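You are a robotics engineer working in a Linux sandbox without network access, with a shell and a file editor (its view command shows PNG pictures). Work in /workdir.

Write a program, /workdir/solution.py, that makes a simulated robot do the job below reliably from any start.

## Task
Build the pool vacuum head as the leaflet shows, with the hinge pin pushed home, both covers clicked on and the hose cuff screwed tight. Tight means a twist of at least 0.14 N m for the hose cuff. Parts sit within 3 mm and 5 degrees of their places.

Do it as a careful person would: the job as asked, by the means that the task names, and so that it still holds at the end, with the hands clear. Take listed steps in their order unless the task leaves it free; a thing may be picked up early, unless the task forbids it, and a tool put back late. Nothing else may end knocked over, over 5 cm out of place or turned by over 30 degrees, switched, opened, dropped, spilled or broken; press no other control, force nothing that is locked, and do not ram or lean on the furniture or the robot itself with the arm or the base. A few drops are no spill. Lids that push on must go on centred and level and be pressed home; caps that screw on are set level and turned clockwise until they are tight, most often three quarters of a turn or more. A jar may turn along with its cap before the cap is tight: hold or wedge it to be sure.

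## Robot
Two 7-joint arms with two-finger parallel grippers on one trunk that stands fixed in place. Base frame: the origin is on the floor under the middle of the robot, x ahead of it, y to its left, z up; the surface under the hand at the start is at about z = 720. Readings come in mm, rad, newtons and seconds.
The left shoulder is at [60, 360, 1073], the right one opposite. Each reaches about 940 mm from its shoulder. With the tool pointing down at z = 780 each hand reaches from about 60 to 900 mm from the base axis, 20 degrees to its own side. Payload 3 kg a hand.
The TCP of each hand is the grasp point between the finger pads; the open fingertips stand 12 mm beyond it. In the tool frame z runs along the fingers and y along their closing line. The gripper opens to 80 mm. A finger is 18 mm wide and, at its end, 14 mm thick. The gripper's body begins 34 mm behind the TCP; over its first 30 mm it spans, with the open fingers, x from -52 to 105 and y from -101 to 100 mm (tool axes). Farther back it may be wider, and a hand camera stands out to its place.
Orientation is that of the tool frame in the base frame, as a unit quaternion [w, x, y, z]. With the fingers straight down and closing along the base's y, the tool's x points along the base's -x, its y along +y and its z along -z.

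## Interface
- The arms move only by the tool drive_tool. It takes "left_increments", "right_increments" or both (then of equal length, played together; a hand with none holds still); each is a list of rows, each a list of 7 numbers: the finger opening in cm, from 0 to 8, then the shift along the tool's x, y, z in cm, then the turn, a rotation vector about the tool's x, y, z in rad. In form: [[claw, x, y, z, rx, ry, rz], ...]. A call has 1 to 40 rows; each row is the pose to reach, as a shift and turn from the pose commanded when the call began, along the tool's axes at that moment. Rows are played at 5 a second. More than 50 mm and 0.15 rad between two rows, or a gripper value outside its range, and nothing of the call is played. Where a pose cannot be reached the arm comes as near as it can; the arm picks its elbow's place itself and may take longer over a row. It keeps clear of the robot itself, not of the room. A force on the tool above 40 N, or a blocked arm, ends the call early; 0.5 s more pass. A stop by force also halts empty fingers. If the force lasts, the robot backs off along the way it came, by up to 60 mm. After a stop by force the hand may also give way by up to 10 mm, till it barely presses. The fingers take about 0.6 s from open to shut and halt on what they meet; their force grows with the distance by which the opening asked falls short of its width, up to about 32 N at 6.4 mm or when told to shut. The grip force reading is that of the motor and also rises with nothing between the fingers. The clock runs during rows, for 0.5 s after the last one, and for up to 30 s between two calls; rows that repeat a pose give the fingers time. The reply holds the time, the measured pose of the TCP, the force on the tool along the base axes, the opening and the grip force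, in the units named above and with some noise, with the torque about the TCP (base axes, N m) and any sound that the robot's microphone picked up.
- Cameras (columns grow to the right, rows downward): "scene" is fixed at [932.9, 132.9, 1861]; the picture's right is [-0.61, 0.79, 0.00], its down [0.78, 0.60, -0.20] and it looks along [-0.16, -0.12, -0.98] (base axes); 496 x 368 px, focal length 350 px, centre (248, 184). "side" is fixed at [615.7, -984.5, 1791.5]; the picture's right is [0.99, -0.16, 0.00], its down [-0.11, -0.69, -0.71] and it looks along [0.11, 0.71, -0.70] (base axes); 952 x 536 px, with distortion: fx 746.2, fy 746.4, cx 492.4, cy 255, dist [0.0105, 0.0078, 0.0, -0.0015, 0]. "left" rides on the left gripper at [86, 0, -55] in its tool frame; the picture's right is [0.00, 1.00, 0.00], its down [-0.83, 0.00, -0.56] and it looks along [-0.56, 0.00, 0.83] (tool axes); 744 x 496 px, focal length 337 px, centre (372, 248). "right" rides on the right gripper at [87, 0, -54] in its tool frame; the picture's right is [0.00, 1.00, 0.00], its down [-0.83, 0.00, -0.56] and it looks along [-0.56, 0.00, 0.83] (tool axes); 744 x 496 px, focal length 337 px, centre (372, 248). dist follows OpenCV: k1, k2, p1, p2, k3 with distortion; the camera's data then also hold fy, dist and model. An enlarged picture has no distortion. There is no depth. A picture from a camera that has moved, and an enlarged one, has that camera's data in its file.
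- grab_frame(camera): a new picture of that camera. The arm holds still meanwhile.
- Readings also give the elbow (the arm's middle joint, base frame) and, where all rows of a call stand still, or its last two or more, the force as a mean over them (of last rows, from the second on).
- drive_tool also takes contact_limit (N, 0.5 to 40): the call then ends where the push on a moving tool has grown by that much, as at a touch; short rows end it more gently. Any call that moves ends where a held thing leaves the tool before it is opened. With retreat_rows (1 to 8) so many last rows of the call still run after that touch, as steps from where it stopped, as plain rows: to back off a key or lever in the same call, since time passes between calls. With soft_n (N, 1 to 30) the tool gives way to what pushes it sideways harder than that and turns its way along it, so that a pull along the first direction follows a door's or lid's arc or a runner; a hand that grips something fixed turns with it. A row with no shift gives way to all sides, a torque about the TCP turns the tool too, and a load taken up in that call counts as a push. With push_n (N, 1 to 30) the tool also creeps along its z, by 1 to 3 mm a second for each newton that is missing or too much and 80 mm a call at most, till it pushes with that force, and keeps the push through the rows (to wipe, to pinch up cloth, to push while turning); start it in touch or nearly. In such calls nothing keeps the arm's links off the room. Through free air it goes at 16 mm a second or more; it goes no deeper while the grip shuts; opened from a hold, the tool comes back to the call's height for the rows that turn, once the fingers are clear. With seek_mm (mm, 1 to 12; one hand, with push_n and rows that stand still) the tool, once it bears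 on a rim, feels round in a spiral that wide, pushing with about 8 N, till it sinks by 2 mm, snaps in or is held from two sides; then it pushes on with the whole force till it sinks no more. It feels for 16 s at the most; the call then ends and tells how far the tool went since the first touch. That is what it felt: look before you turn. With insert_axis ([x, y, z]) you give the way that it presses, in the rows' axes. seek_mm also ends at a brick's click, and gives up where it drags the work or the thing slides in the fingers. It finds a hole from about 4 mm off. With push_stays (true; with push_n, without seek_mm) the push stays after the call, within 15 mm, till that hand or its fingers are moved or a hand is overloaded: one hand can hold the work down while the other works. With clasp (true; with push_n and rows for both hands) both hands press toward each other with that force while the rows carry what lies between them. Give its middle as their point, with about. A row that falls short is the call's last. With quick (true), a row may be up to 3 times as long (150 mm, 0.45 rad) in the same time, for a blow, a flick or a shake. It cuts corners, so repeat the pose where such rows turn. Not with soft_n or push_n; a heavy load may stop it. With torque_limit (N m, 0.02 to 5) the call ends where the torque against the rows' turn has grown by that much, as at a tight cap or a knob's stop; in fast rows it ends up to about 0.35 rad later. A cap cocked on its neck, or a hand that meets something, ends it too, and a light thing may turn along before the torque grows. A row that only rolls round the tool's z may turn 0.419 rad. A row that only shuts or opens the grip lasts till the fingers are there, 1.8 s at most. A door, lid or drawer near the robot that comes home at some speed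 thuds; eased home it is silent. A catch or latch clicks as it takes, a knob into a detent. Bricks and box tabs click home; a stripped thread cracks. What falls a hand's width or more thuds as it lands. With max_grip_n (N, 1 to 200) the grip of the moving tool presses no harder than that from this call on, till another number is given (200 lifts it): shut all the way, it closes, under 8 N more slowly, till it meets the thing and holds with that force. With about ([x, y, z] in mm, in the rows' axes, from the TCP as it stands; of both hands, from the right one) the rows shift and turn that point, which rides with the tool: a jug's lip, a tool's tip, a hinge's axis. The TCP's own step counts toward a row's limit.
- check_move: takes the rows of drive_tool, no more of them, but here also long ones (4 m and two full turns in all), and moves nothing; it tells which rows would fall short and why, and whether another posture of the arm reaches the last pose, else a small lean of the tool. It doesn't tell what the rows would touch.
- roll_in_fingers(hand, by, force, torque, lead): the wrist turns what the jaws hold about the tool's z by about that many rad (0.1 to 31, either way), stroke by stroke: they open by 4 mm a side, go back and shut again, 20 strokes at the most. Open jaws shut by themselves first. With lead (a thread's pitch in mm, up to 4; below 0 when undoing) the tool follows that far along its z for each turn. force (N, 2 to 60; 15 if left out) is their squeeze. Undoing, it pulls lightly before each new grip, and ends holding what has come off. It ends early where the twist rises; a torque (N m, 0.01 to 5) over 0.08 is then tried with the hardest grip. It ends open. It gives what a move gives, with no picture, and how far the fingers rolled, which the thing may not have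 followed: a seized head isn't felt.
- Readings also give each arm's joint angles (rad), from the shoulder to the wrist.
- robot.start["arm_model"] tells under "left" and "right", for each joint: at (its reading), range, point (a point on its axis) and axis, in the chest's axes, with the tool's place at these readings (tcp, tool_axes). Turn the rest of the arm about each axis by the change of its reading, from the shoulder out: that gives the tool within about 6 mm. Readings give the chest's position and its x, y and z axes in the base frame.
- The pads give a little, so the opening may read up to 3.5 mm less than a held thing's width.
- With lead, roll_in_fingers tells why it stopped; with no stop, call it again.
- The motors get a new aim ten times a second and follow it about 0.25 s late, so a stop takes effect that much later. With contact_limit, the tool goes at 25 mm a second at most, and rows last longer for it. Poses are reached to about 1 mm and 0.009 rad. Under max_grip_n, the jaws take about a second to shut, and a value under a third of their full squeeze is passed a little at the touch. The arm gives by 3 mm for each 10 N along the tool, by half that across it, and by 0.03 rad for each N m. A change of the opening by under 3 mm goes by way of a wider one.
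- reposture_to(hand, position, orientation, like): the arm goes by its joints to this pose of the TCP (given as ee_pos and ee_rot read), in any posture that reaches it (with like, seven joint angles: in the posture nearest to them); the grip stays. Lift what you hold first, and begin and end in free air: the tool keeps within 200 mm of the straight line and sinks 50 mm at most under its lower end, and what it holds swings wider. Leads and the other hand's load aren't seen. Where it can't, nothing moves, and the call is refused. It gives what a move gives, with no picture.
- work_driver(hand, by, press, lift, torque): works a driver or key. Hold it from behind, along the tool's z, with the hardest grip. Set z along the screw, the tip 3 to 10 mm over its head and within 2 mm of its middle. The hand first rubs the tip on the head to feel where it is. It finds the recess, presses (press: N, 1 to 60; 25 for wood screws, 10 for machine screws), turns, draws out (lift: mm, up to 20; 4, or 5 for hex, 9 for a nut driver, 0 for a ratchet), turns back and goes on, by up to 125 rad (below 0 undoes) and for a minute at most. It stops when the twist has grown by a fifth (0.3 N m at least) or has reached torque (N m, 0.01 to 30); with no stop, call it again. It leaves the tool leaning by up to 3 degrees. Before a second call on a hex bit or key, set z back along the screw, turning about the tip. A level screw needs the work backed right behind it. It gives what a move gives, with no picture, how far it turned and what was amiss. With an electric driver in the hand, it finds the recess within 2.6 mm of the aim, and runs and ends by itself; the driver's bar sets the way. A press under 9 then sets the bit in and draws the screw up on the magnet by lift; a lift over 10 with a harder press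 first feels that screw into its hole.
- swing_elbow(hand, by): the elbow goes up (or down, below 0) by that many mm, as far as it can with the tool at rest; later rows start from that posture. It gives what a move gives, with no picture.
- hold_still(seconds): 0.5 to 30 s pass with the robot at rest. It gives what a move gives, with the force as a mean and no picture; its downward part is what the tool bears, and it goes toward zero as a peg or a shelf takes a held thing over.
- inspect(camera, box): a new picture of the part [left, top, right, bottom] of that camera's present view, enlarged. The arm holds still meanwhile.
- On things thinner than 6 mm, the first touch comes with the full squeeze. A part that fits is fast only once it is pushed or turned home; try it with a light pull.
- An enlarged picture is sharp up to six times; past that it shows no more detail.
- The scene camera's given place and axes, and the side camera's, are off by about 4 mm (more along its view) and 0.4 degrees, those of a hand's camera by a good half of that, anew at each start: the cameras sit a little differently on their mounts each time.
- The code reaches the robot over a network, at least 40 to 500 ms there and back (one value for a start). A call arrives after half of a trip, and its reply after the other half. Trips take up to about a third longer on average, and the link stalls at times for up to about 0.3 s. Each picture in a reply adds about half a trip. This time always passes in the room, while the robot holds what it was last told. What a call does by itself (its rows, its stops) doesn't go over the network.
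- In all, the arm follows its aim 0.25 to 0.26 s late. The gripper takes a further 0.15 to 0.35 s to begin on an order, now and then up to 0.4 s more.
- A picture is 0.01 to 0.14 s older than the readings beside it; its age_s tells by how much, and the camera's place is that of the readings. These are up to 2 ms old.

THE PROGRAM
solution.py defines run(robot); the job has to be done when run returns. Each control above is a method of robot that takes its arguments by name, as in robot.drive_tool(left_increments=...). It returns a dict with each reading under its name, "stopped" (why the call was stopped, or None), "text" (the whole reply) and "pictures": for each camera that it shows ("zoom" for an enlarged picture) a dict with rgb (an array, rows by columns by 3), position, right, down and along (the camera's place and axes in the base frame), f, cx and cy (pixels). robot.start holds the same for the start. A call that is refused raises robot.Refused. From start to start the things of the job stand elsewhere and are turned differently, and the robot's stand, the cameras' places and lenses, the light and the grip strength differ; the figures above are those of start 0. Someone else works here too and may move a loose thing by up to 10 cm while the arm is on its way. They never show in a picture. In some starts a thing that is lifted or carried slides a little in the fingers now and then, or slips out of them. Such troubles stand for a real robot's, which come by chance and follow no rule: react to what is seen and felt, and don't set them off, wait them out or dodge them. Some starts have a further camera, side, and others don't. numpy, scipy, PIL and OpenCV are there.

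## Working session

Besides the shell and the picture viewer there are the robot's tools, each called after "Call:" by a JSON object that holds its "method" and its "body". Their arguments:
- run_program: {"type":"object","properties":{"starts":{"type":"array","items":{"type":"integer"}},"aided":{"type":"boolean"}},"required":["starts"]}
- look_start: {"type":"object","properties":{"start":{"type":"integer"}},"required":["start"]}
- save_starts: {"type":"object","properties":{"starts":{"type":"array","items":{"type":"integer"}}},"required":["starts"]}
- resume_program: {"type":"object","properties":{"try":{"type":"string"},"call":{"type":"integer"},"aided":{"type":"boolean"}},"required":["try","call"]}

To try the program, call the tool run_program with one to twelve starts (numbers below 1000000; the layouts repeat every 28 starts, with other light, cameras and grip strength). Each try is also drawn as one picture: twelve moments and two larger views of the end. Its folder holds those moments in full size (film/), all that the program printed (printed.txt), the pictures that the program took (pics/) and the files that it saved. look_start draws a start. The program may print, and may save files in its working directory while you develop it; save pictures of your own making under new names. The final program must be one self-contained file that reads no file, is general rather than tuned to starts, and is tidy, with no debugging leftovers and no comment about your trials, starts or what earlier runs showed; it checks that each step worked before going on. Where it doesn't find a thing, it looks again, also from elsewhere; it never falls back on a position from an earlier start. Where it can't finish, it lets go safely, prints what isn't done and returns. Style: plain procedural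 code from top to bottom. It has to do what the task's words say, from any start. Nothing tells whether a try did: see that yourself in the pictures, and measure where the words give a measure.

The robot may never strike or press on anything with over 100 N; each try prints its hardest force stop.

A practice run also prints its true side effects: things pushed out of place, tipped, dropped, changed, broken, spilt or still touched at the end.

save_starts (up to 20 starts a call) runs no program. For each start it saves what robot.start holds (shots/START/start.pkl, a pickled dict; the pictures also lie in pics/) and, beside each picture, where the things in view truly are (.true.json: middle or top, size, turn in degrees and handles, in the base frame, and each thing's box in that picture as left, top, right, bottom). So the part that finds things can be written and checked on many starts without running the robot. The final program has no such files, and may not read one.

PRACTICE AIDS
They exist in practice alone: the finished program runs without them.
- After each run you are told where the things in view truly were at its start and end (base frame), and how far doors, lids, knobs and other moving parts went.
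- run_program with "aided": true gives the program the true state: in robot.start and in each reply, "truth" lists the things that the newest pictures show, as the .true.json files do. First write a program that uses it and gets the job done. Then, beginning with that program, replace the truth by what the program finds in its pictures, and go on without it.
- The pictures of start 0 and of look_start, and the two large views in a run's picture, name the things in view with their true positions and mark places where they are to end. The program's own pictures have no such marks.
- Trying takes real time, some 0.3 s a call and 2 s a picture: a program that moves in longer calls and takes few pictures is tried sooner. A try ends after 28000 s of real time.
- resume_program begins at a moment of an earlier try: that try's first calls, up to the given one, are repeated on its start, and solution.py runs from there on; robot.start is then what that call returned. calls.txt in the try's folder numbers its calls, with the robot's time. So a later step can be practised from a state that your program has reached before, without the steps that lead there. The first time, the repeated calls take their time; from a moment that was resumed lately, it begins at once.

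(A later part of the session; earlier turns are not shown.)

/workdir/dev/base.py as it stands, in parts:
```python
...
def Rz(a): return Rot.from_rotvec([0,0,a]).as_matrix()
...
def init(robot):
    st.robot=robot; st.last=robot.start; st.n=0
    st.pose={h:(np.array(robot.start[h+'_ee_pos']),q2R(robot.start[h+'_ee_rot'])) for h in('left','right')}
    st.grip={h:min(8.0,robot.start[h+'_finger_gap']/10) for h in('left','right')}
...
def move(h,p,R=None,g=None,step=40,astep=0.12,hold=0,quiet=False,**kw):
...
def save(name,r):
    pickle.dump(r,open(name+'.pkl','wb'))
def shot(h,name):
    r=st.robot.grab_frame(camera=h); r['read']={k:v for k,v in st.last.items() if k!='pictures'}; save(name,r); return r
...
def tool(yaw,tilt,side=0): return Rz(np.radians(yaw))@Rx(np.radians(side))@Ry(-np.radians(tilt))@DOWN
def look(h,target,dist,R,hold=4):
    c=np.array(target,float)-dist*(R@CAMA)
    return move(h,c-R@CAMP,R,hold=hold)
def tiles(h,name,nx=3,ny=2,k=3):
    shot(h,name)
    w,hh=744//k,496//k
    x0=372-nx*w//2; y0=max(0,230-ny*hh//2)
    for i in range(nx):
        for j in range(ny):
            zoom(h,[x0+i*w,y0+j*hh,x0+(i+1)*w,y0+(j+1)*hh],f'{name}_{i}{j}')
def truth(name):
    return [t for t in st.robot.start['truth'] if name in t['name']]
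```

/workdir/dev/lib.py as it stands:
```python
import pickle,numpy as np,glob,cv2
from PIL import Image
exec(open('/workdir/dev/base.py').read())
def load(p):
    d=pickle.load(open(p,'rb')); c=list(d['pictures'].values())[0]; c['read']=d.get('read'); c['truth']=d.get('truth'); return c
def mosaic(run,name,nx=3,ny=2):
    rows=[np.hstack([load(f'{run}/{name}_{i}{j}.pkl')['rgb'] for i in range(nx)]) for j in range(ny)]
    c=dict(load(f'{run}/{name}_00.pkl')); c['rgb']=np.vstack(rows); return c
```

View /workdir/dev/pc.png

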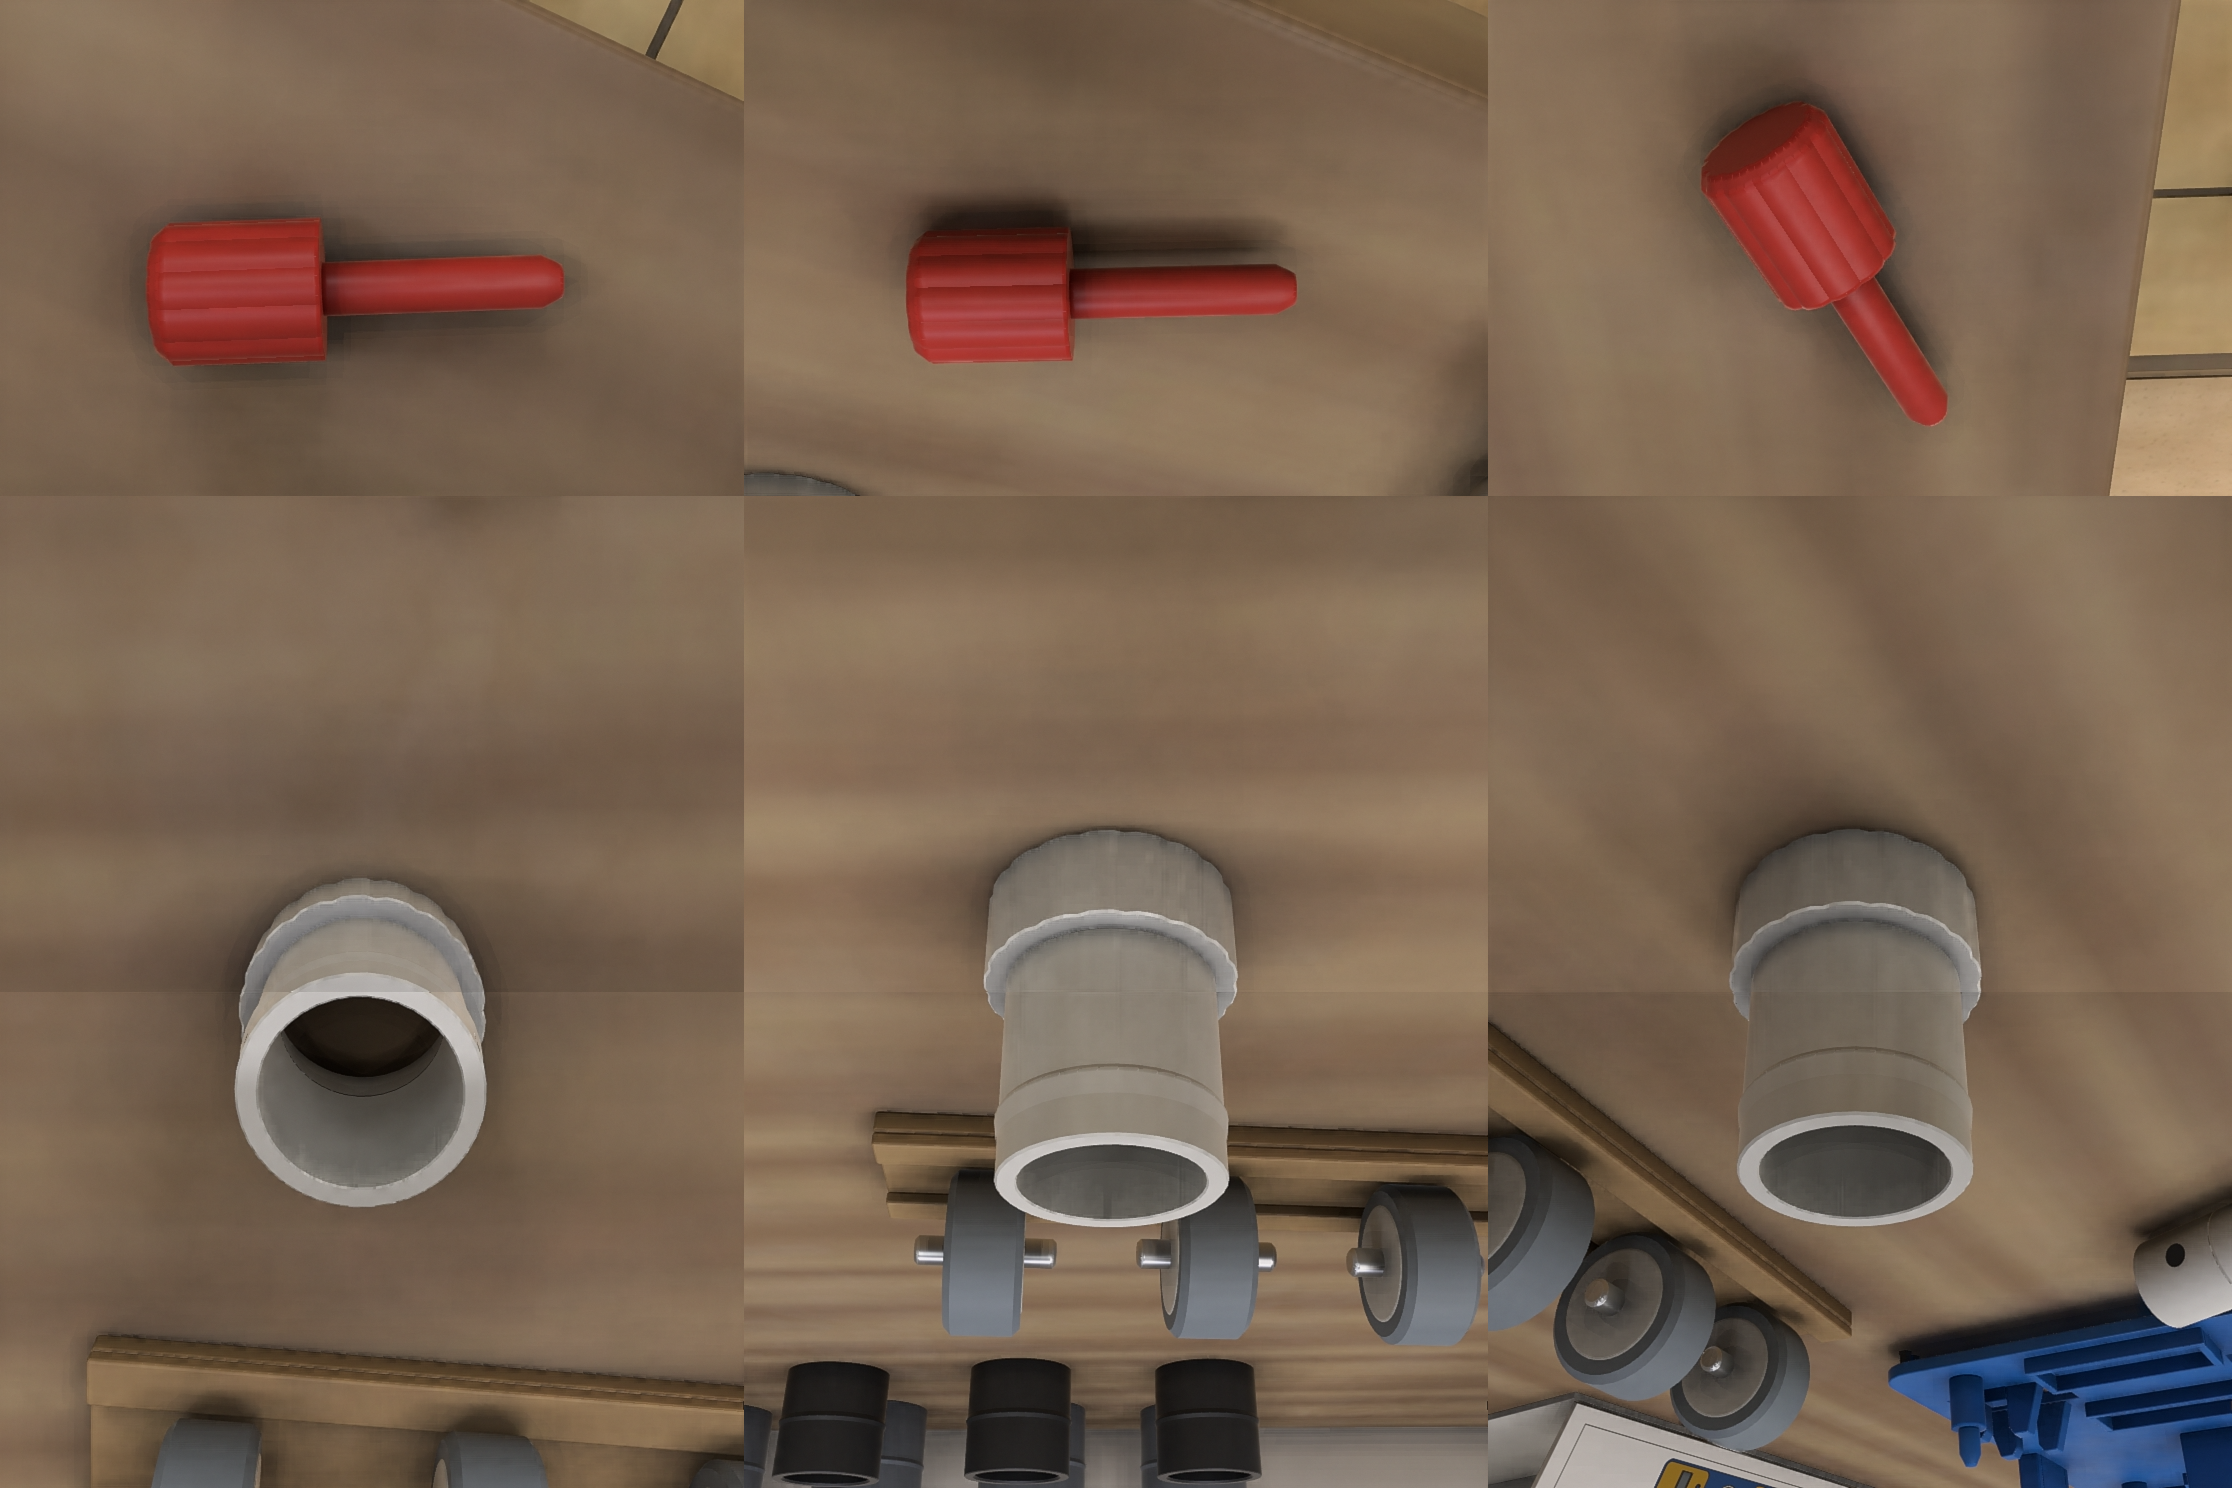

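View /workdir/dev/h2.png

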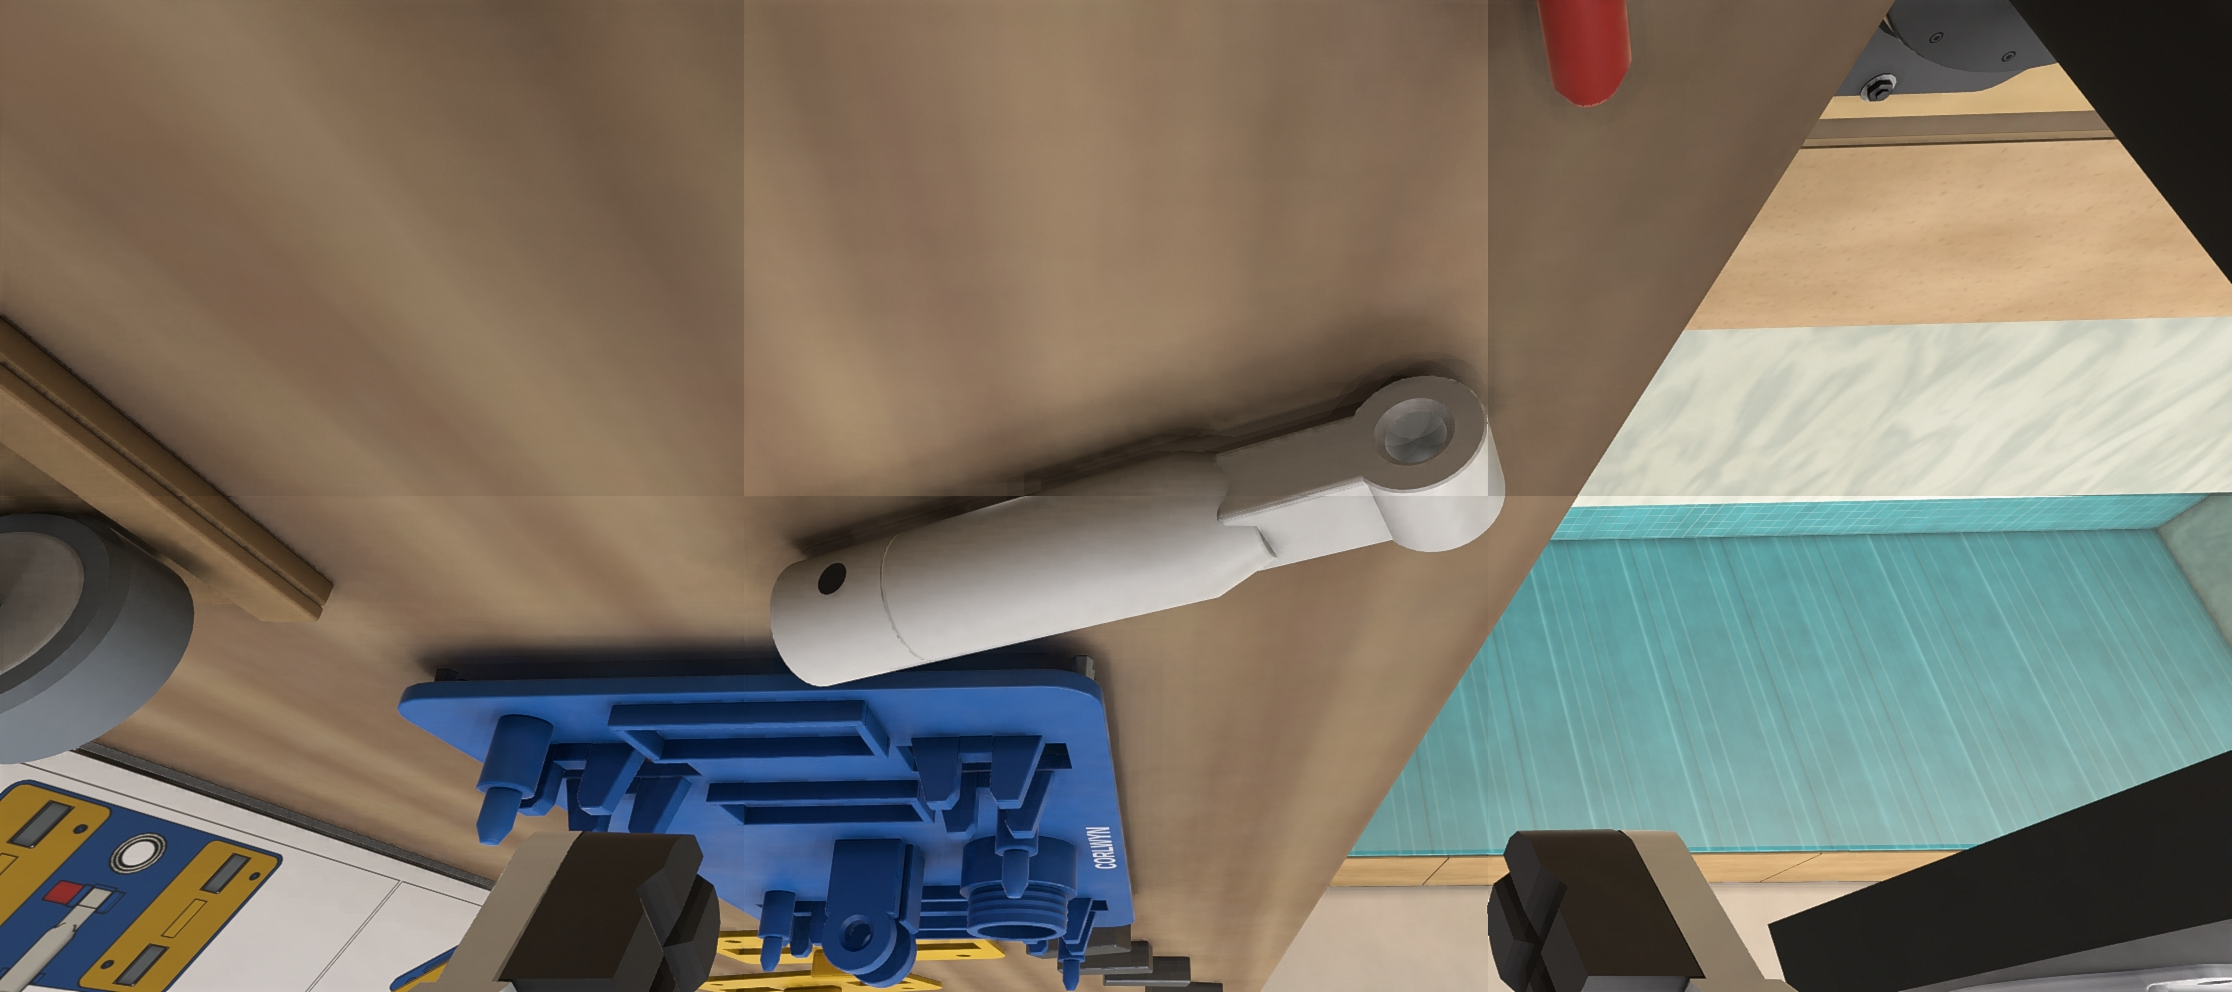

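View /workdir/dev/h0.png

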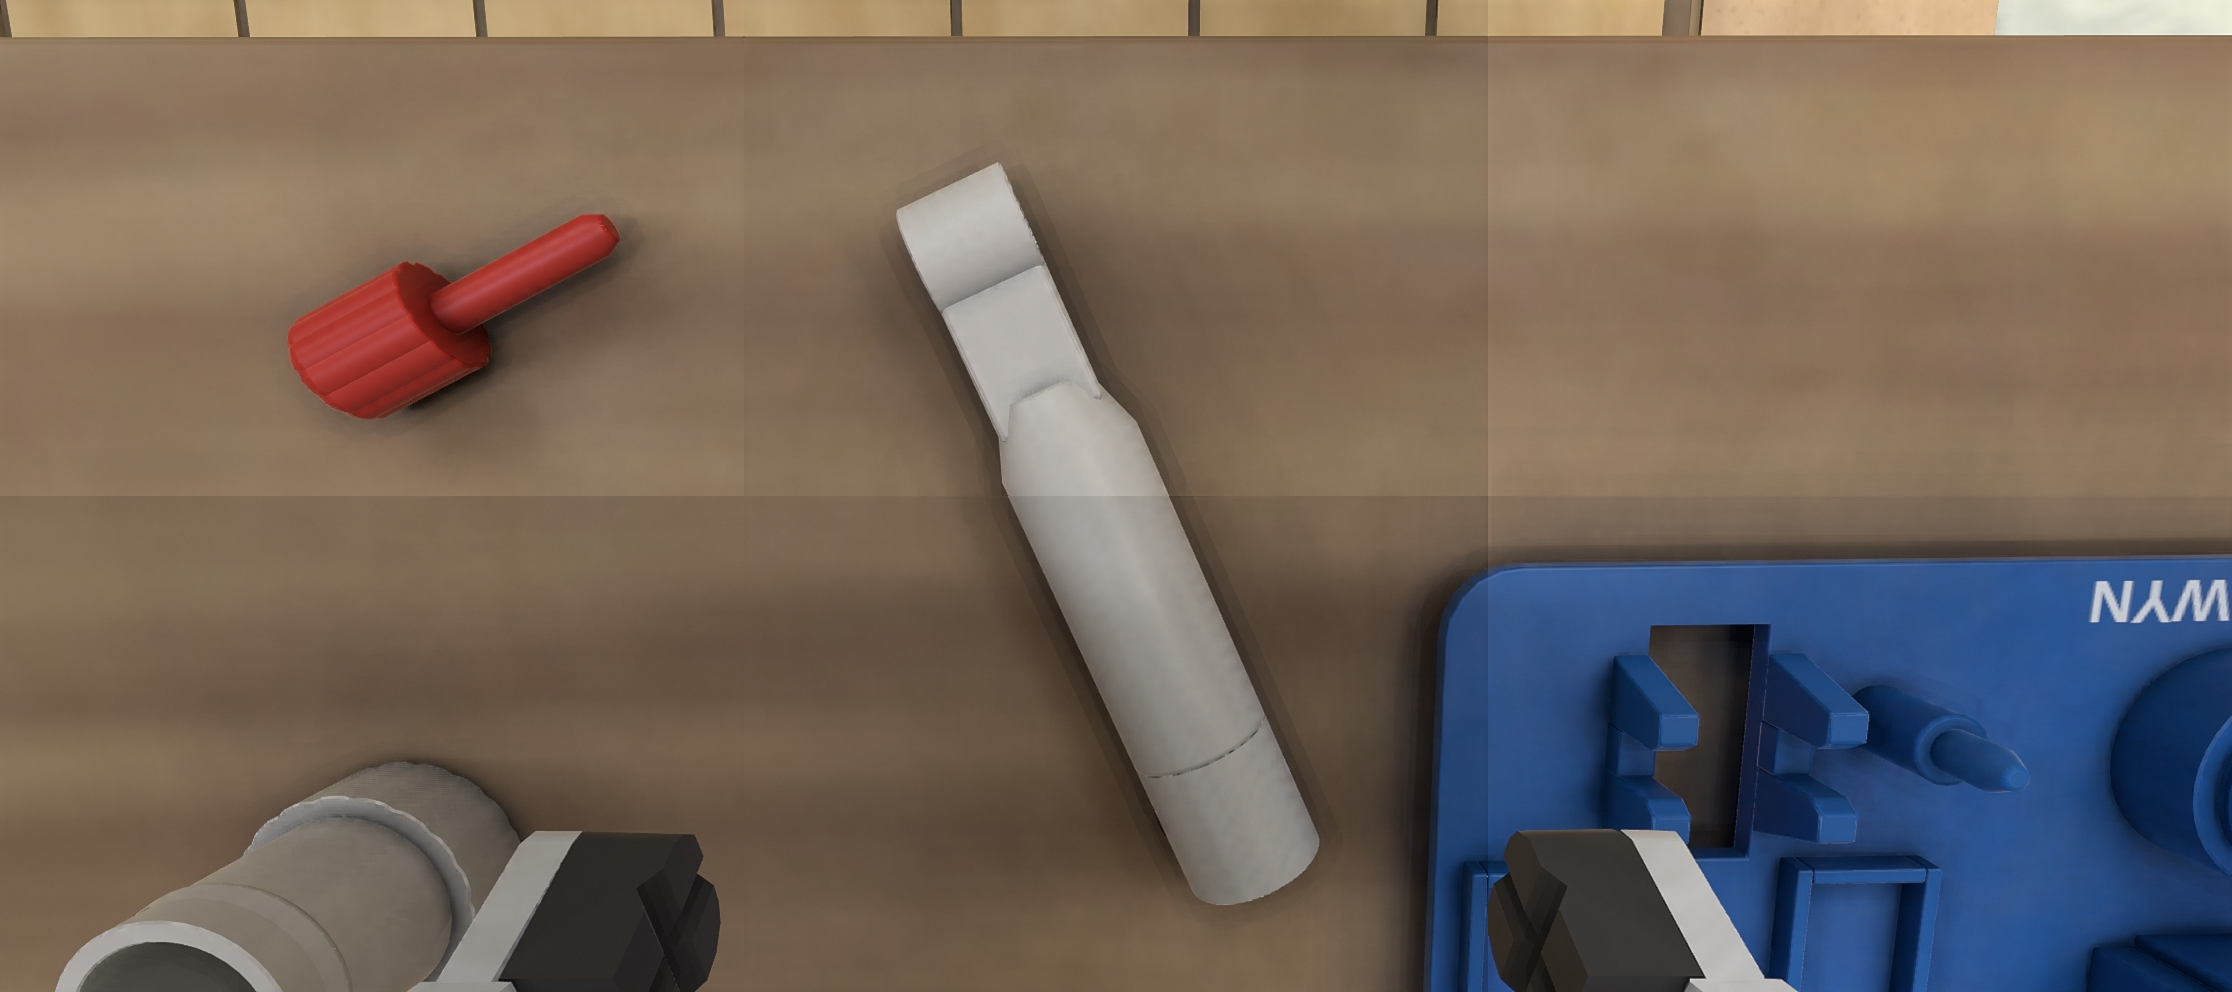

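```bash
cd /workdir; python3 - <<'E'
from PIL import Image
W=Image.new('RGB',(2232,992*2))
for i,n in enumerate(['w0','w2','k0','k3']):
    im=Image.open(f'dev/{n}.png').crop((558,0,1674,992))
    W.paste(im,((i%2)*1116,(i//2)*992))
W.save('m0.png')
E
```

```text
(no output)
```

View /workdir/m0.png

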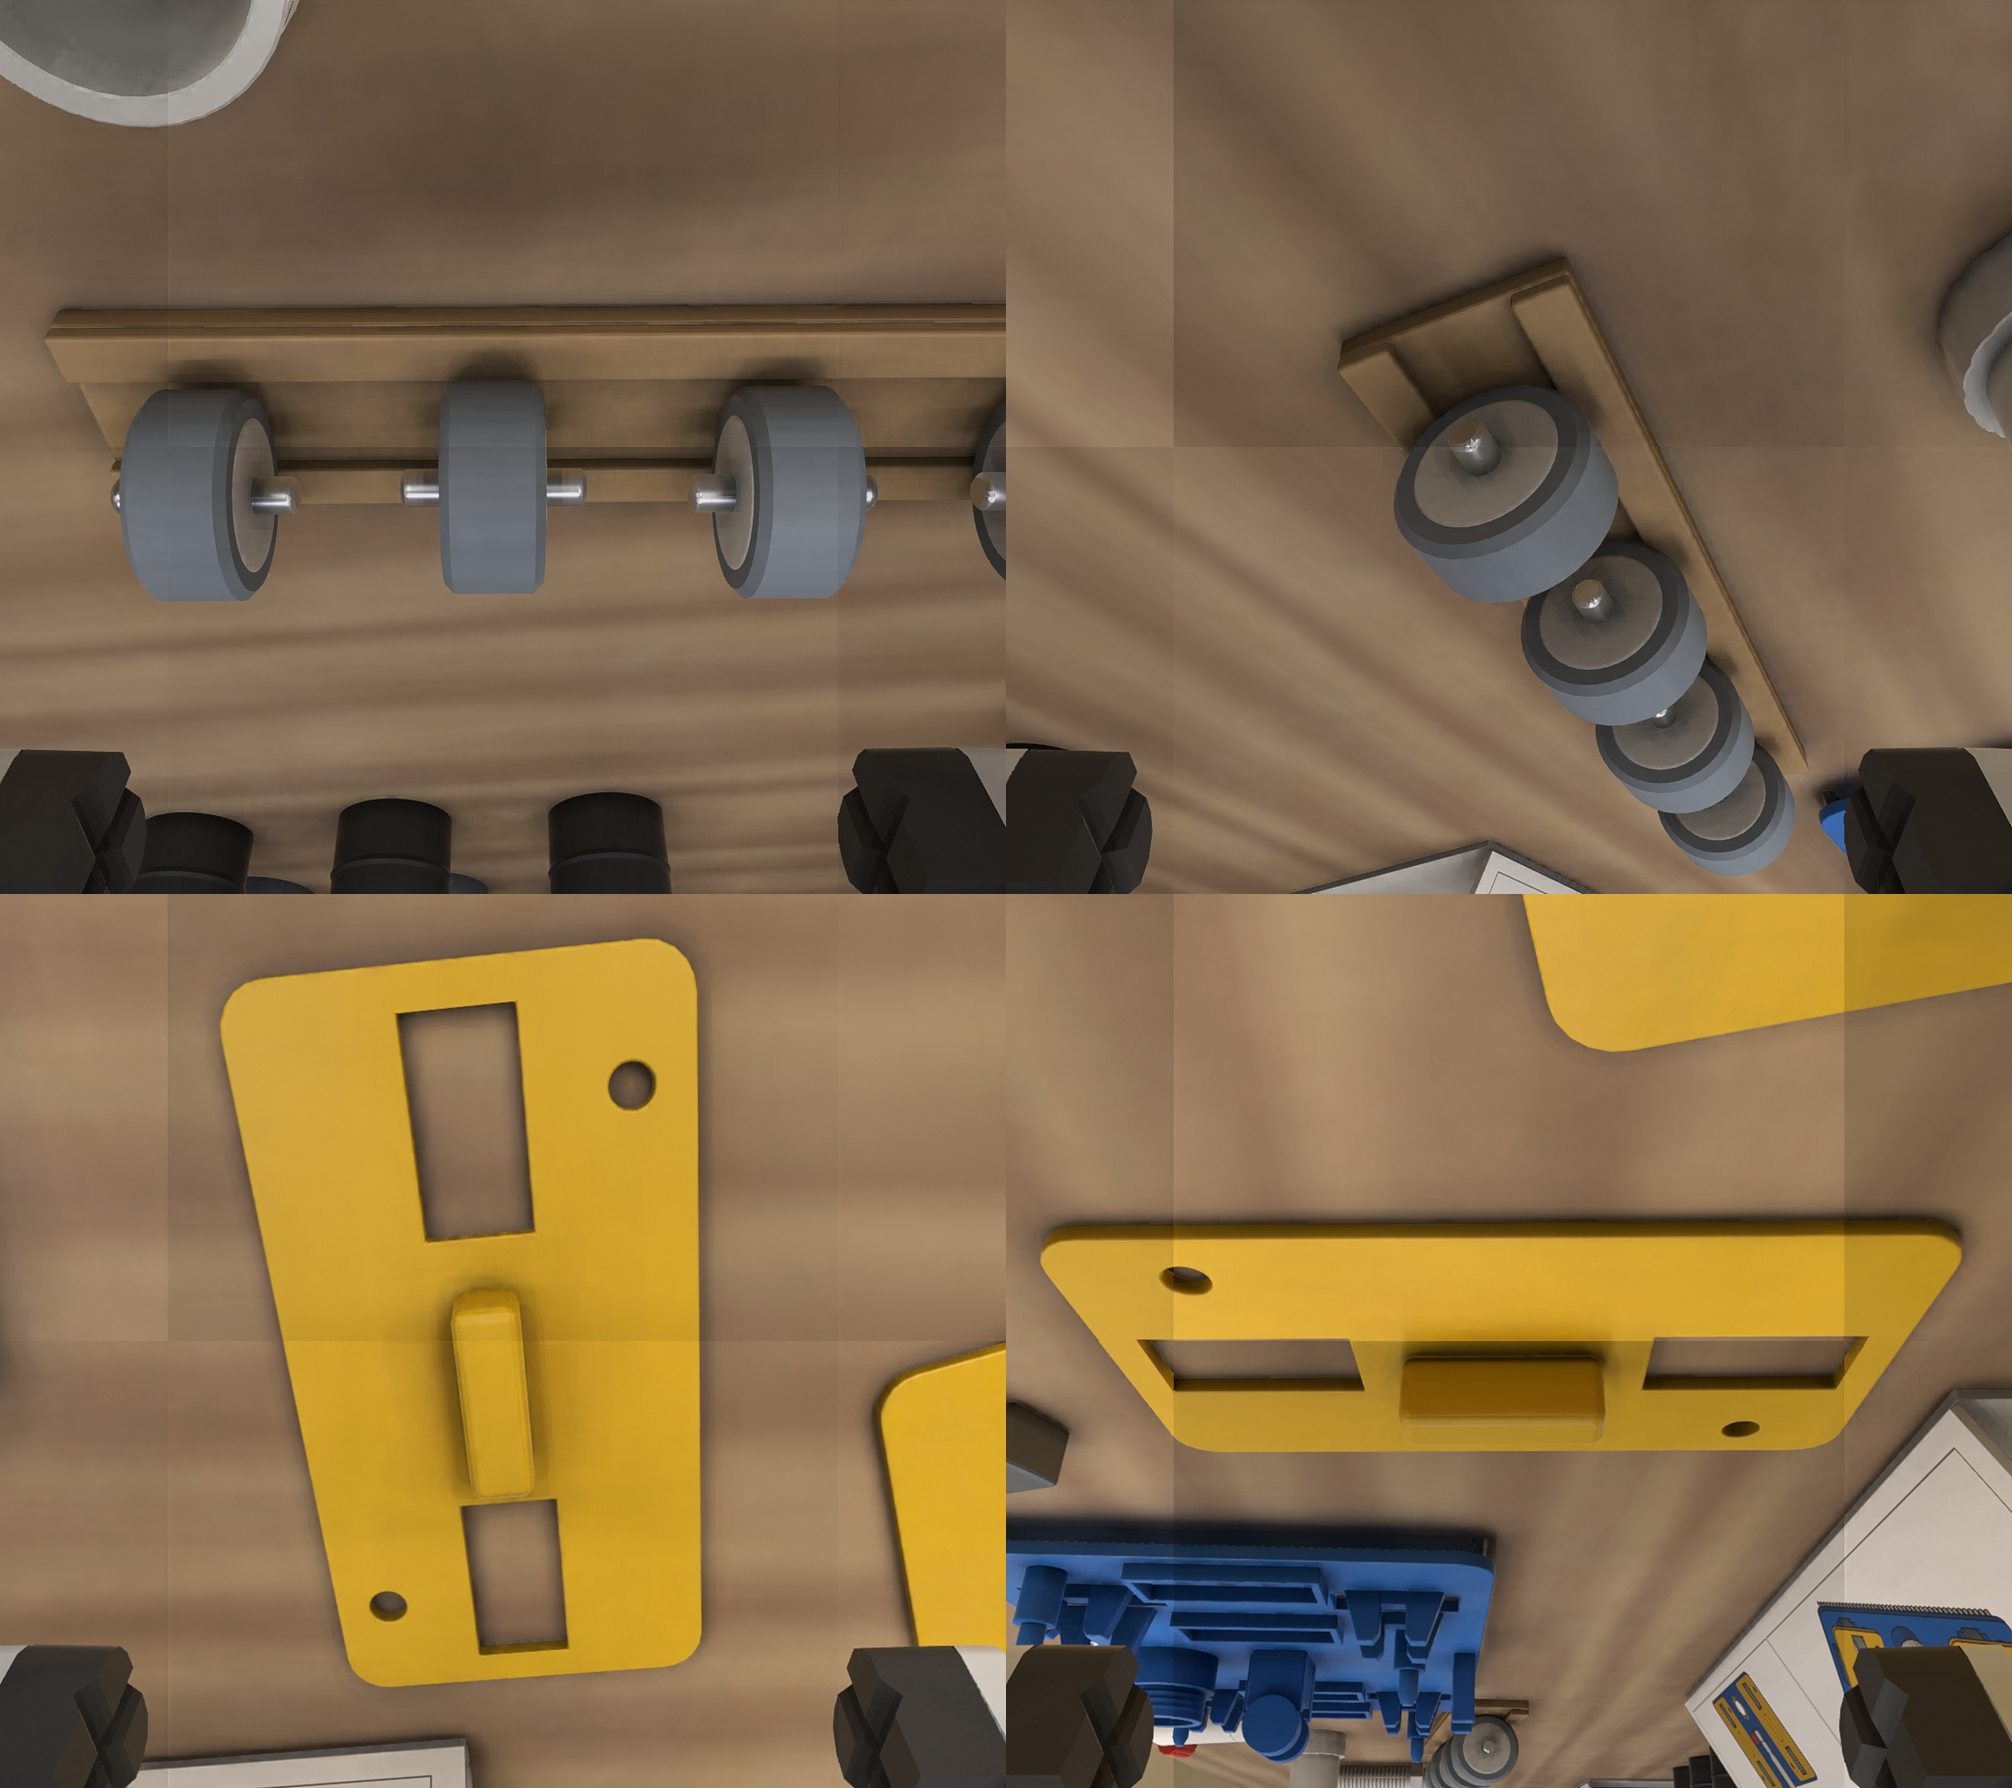

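```bash
cd /workdir; cat >> dev/lib.py <<'E'
def camR(c): 
    M=np.c_[c['right'],c['down'],c['along']]; U,_,V=np.linalg.svd(M); return U@V
def ray(c,px): 
    d=camR(c)@np.array([(px[0]-c['cx'])/c['f'],(px[1]-c['cy'])/c['f'],1]); return np.array(c['position']),d/np.linalg.norm(d)
def tri(obs):
    A=np.zeros((3,3)); b=np.zeros(3)
    for c,px in obs:
        o,d=ray(c,px); M=np.eye(3)-np.outer(d,d); A+=M; b+=M@o
    return np.linalg.solve(A,b)
E
cat > dev/t1.py <<'E'
exec(open('dev/lib.py').read())
from scipy.optimize import least_squares
run='runs/004_start3'
V={k:mosaic(run,f'v{k}') for k in range(10)}
pts={
'slotNR_no':{0:(581,240),4:(1523,256),5:(1626,132),2:(847,181)},
'slotNR_fi':{0:(734,433),4:(1262,394),5:(1277,266)},
'slotNR_fo':{0:(640,435),4:(1262,269),5:(1288,147),2:(912,432)},
'slotNR_ni':{0:(688,238),4:(1513,381),5:(1573,253),2:(1026,179)},
'slotFR_no':{0:(706,640),4:(917,285),5:(861,165),2:(966,632)},
'slotFR_ni':{0:(787,639),4:(930,409),5:(894,280),2:(1069,631)},
'slotFR_fo':{0:(745,761),4:(657,299)},
'pegNR_tip':{0:(766,377),4:(1461,549),5:(1458,492),2:(1202,460)},
'pegFR_tip':{0:(610,795),4:(665,160),5:(521,194),2:(871,819)},
'pegFL_tip':{0:(1366,790),5:(913,769),2:(1789,815)},
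'pegNL_tip':{0:(1779,367),5:(1313,826)},
'pockRO_no':{0:(492,447),4:(1267,63),2:(702,462)},
'pockRO_fi':{0:(679,653),4:(904,254),5:(836,158),2:(934,657)},
'pockRO_ni':{0:(610,446),4:(1266,235),5:(1304,137)},
'pockRI_ni':{0:(876,445),4:(1267,570),5:(1269,412),2:(1258,458)},
'pockRI_fi':{0:(907,652),4:(944,585),5:(930,424),2:(1229,655)},
'pockRI_fo':{0:(803,653),4:(929,449),5:(900,333),2:(1095,657)},
'hole_out':{4:(1115,821),5:(1108,635),2:(1466,697)},
'port_top':{0:(1104,402),4:(1393,876),5:(1347,652),2:(1722,478)},
'rest_Rfar':{0:(1043,858),5:(695,641),2:(1366,854)},
'rest_Rnear':{0:(1043,851),5:(744,642)},
'fork_top1':{4:(1361,249),5:(1416,211),0:(546,333),2:(850,457)},
'fork_top2':{4:(1473,241),5:(1560,205),0:(575,416),2:(821,364)},
}
pts['fork_top1']={4:(1361,249),5:(1416,211),0:(575,416),2:(855,457)}
pts['fork_top2']={4:(1473,241),5:(1560,205),0:(546,333),2:(821,364)}
names=list(pts)
X0=np.array([tri([(V[k],p) for k,p in pts[n].items()]) for n in names])
def res(x):
    r=[]
    for i,n in enumerate(names):
        for k,p in pts[n].items():
            c=V[k]; R=camR(c); o=c['position']+R@x[:3]; R=R@Rot.from_rotvec(x[3:6]).as_matrix()
            q=R.T@(x[6+3*i:9+3*i]-o); r+=[q[0]/q[2]*c['f']+c['cx']-p[0]-.5,q[1]/q[2]*c['f']+c['cy']-p[1]-.5]
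    return np.r_[r,x[:3]/2,x[3:6]/.004]
s=least_squares(res,np.r_[np.zeros(6),X0.ravel()],loss='soft_l1')
print(s.x[:3],s.x[3:6]*1000,np.median(abs(s.fun)))
X=s.x[6:].reshape(-1,3)
for n,x in zip(names,X): print(n,Rz(-np.radians(1))@(x-[741,26,720]))
E
python3 dev/t1.py
```

```text
[1.46 1.36 0.88] [-0.12 -0.48 -2.22] 0.58990502491298
slotNR_no [ -78.65 -110.29   14.92]
slotNR_fi [-31.57 -87.9   15.04]
slotNR_fo [ -31.63 -110.53   14.88]
slotNR_ni [-78.56 -87.69  14.74]
slotFR_no [  30.91 -110.77   15.01]
slotFR_ni [ 31.28 -88.3   15.  ]
slotFR_fo [  79.02 -111.03   13.99]
pegNR_tip [-60.21 -65.97  45.56]
pegFR_tip [  59.67 -132.76   45.61]
pegFL_tip [60.74 67.84 44.68]
pegNL_tip [-58.97 134.05  44.75]
pockRO_no [ -31.92 -143.59   20.93]
pockRO_fi [  31.68 -116.69   20.78]
pockRO_ni [ -31.95 -116.3    20.47]
pockRI_ni [-31.46 -54.47  20.42]
pockRI_fi [ 32.08 -54.59  19.98]
pockRI_fo [ 31.06 -82.33  21.33]
hole_out [  0.09 -18.23  46.88]
port_top [-52.2    1.46  42.4 ]
rest_Rfar [ 87.51 -18.99  44.52]
rest_Rnear [ 76.95 -18.68  46.66]
fork_top1 [ -46.   -113.89   32.91]
fork_top2 [ -64.47 -114.03   32.86]
```

```bash
cd /workdir; cat > dev/e4.py <<'E'
def run(robot):
    init(robot)
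    P=np.array(truth('plate')[0]['centre']); 
    move('right',[550,-100,950],tool(0,0),hold=3)
    look('left',[550,-100,990],330,tool(-88,50)); tiles('left','g0',2,3)
    move('right',None,tool(88,0),hold=3); tiles('left','g1',2,3)
    move('right',None,g=2.0,hold=4); tiles('left','g2',2,3)
    shot('right','f20')
    move('right',None,g=0,hold=4); shot('right','f0')
    move('right',None,g=4.4,hold=4); shot('right','f44')
    move('left',[500,400,1000],tool(0,0))
    move('right',[P[0],P[1]+1.5,850],tool(1,0),g=6,hold=2)
    move('right',[P[0],P[1]+1.5,764],hold=2,step=20)
    print(robot.hold_still(seconds=1)['right_force'])
    move('right',None,g=0,hold=4)
    print(robot.hold_still(seconds=1)['right_force'])
    shot('right','gr')
    move('right',[P[0]-20,P[1]+1.5,764],hold=2,step=5)
    move('right',[P[0]-20,P[1]+1.5,774],hold=2,step=5)
    r=robot.hold_still(seconds=1); print(r['right_force'],r['right_wrist_torque'])
    move('right',[P[0]-80,P[1]+21.5,774],hold=2,step=10)
    move('right',[P[0]-80,P[1]+21.5,764],hold=2,step=5)
    move('right',None,g=6,hold=4)
    move('right',[P[0]-80,P[1]+21.5,900])
    shot('right','e')
E
cat dev/base.py dev/e4.py > solution.py
```

```text
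(no output)
```

Call:
{"method": "run_program", "body": {"starts": [3], "aided": true}}

```text
start 3: the program ran to its end; ended at 58 s after 45 calls; force stops 0; side effects: none; picture: runs/006_start3/film.png
truly, at the start (base frame, mm): vacuum head plate middle [741.0, 26.0, 749.0], turned -89.0 degrees; pole handle middle [648.0, -188.0, 733.0], turned -66.0 degrees; hinge pin middle [604.0, -304.0, 730.0], turned -64.0 degrees; vacuum head wheel middle [847.0, -189.0, 748.0], turned -96.0 degrees; ballast weight middle [619.0, 473.0, 728.0], turned -109.0 degrees; vacuum head wheel middle [841.0, -248.0, 748.0], turned -96.0 degrees; ballast weight middle [646.0, 359.0, 728.0], turned -96.0 degrees; vacuum head wheel middle [833.0, -308.0, 748.0], turned -96.0 degrees; ballast weight middle [670.0, 306.0, 728.0], turned -82.0 degrees; vacuum head wheel middle [830.0, -368.0, 748.0], turned -96.0 degrees; ballast weight middle [682.0, 238.0, 728.0], turned -66.0 degrees; wheel cover middle [892.0, 448.0, 730.0], turned -72.0 degrees; wheel cover middle [823.0, 292.0, 730.0], turned -85.0 degrees; hose cuff middle [719.0, -334.0, 748.0], turned -66.0 degrees
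truly, at the end (base frame, mm): vacuum head plate middle [660.0, 45.0, 749.0], turned -89.0 degrees; pole handle middle [648.0, -188.0, 733.0], turned -66.0 degrees; hinge pin middle [604.0, -304.0, 730.0], turned -64.0 degrees; vacuum head wheel middle [847.0, -189.0, 748.0], turned -96.0 degrees; ballast weight middle [619.0, 473.0, 728.0], turned -109.0 degrees; vacuum head wheel middle [841.0, -248.0, 748.0], turned -96.0 degrees; ballast weight middle [646.0, 359.0, 728.0], turned -96.0 degrees; vacuum head wheel middle [833.0, -308.0, 748.0], turned -96.0 degrees; ballast weight middle [670.0, 306.0, 728.0], turned -82.0 degrees; vacuum head wheel middle [830.0, -368.0, 748.0], turned -96.0 degrees; ballast weight middle [682.0, 238.0, 728.0], turned -66.0 degrees; wheel cover middle [892.0, 448.0, 730.0], turned -72.0 degrees; wheel cover middle [823.0, 292.0, 730.0], turned -85.0 degrees; hose cuff middle [719.0, -334.0, 748.0], turned -66.0 degrees; leaflet middle [1047.0, 84.0, 853.0], turned -84.0 degrees; wheel rest middle [837.0, -278.0, 725.0], turned -96.0 degrees
right -> [ 550. -100.  950.] err [ 0.5 -0.6  1.1] ang 0.0 None F [0.1, 0.6, 0.0] T [0.03, 0.02, 0.01] gap 79.8 0.0 []
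left -> [ 541.9  131.  1053.6] err [ 0.16  0.95 -0.05] ang 0.0035 None F [0.0, 0.2, 0.0] T [0.0, 0.0, 0.01] gap 80.3 0.2 []
right -> [ 550. -100.  950.] err [-0.1  0.2  0. ] ang 0.003 None F [-0.8, -0.4, -0.2] T [-0.01, 0.04, -0.01] gap 79.8 0.1 []
right -> [ 550. -100.  950.] err [-0.1  0.2  0. ] ang 0.003 None F [0.7, -1.0, -0.5] T [0.03, -0.01, -0.01] gap 19.6 0.1 []
right -> [ 550. -100.  950.] err [-0.1  0.2  0. ] ang 0.003 None F [-0.6, 0.0, -0.8] T [-0.01, 0.01, -0.02] gap 0.1 22.4 []
right -> [ 550. -100.  950.] err [0.  0.2 0. ] ang 0.003 None F [0.1, 0.2, 0.0] T [-0.01, -0.02, 0.01] gap 44.0 0.1 []
left -> [ 500.  400. 1000.] err [-0.1  0.8 -0.9] ang 0.0 None F [0.4, -0.8, 0.1] T [0.01, -0.06, 0.01] gap 80.3 0.0 []
right -> [741.   27.5 850. ] err [-0.1 -0.2  0.4] ang 0.0058 None F [0.7, 0.0, -0.4] T [0.0, -0.02, -0.01] gap 60.3 0.0 []
right -> [741.   27.5 764. ] err [ 1.1 -0.3  0.2] ang 0.0025 None F [0.2, 1.2, -0.4] T [-0.01, 0.02, 0.0] gap 60.3 0.0 []
[-0.3, -0.3, 0.5]
right -> [741.   27.5 764. ] err [ 0.9 -0.1  0.3] ang 0.0025 None F [0.3, 0.7, -0.1] T [-0.04, -0.16, -0.03] gap 40.4 29.2 []
[0.7, 0.1, 0.5]
right -> [721.   27.5 764. ] err [ 0.2 -0.1  0.1] ang 0.0043 None F [-0.1, -1.7, -0.7] T [0.54, 0.09, 0.08] gap 40.4 28.7 []
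right -> [721.   27.5 774. ] err [ 0.  -0.8 -0.2] ang 0.0025 None F [-0.2, 0.2, -4.0] T [0.04, 0.0, 0.03] gap 40.4 28.9 []
[-0.3, 0.9, -3.9] [0.03, 0.02, 0.02]
right -> [661.   47.5 774. ] err [-0.1 -0.7  0.4] ang 0.0029 None F [-0.3, 0.0, -4.0] T [0.03, -0.03, 0.01] gap 40.4 29.3 []
right -> [661.   47.5 764. ] err [-0.4 -0.5  0.3] ang 0.0021 None F [0.1, -0.2, -4.3] T [0.01, -0.04, 0.02] gap 40.4 29.0 []
right -> [661.   47.5 764. ] err [-0.1 -0.4  0.3] ang 0.004 None F [-0.6, 0.9, 0.5] T [0.02, 0.01, -0.02] gap 59.4 0.0 []
right -> [661.   47.5 900. ] err [ 0.2 -0.5  0.7] ang 0.004 None F [-0.2, 0.1, -0.5] T [-0.01, -0.02, 0.04] gap 59.4 0.0 []
```

```bash
cd /workdir; python3 - <<'E'
exec(open('dev/lib.py').read())
run='runs/006_start3'
ims=[cv2.resize(mosaic(run,n,2,3)['rgb'],None,fx=.5,fy=.5,interpolation=cv2.INTER_AREA) for n in ['g0','g1','g2']]
ims2=[load(f'{run}/{n}.pkl')['rgb'] for n in ['f20','f0','gr']]
Image.fromarray(np.vstack([np.hstack(ims),np.hstack(ims2)])).save('m0.png')
E
```

```text
(no output)
```

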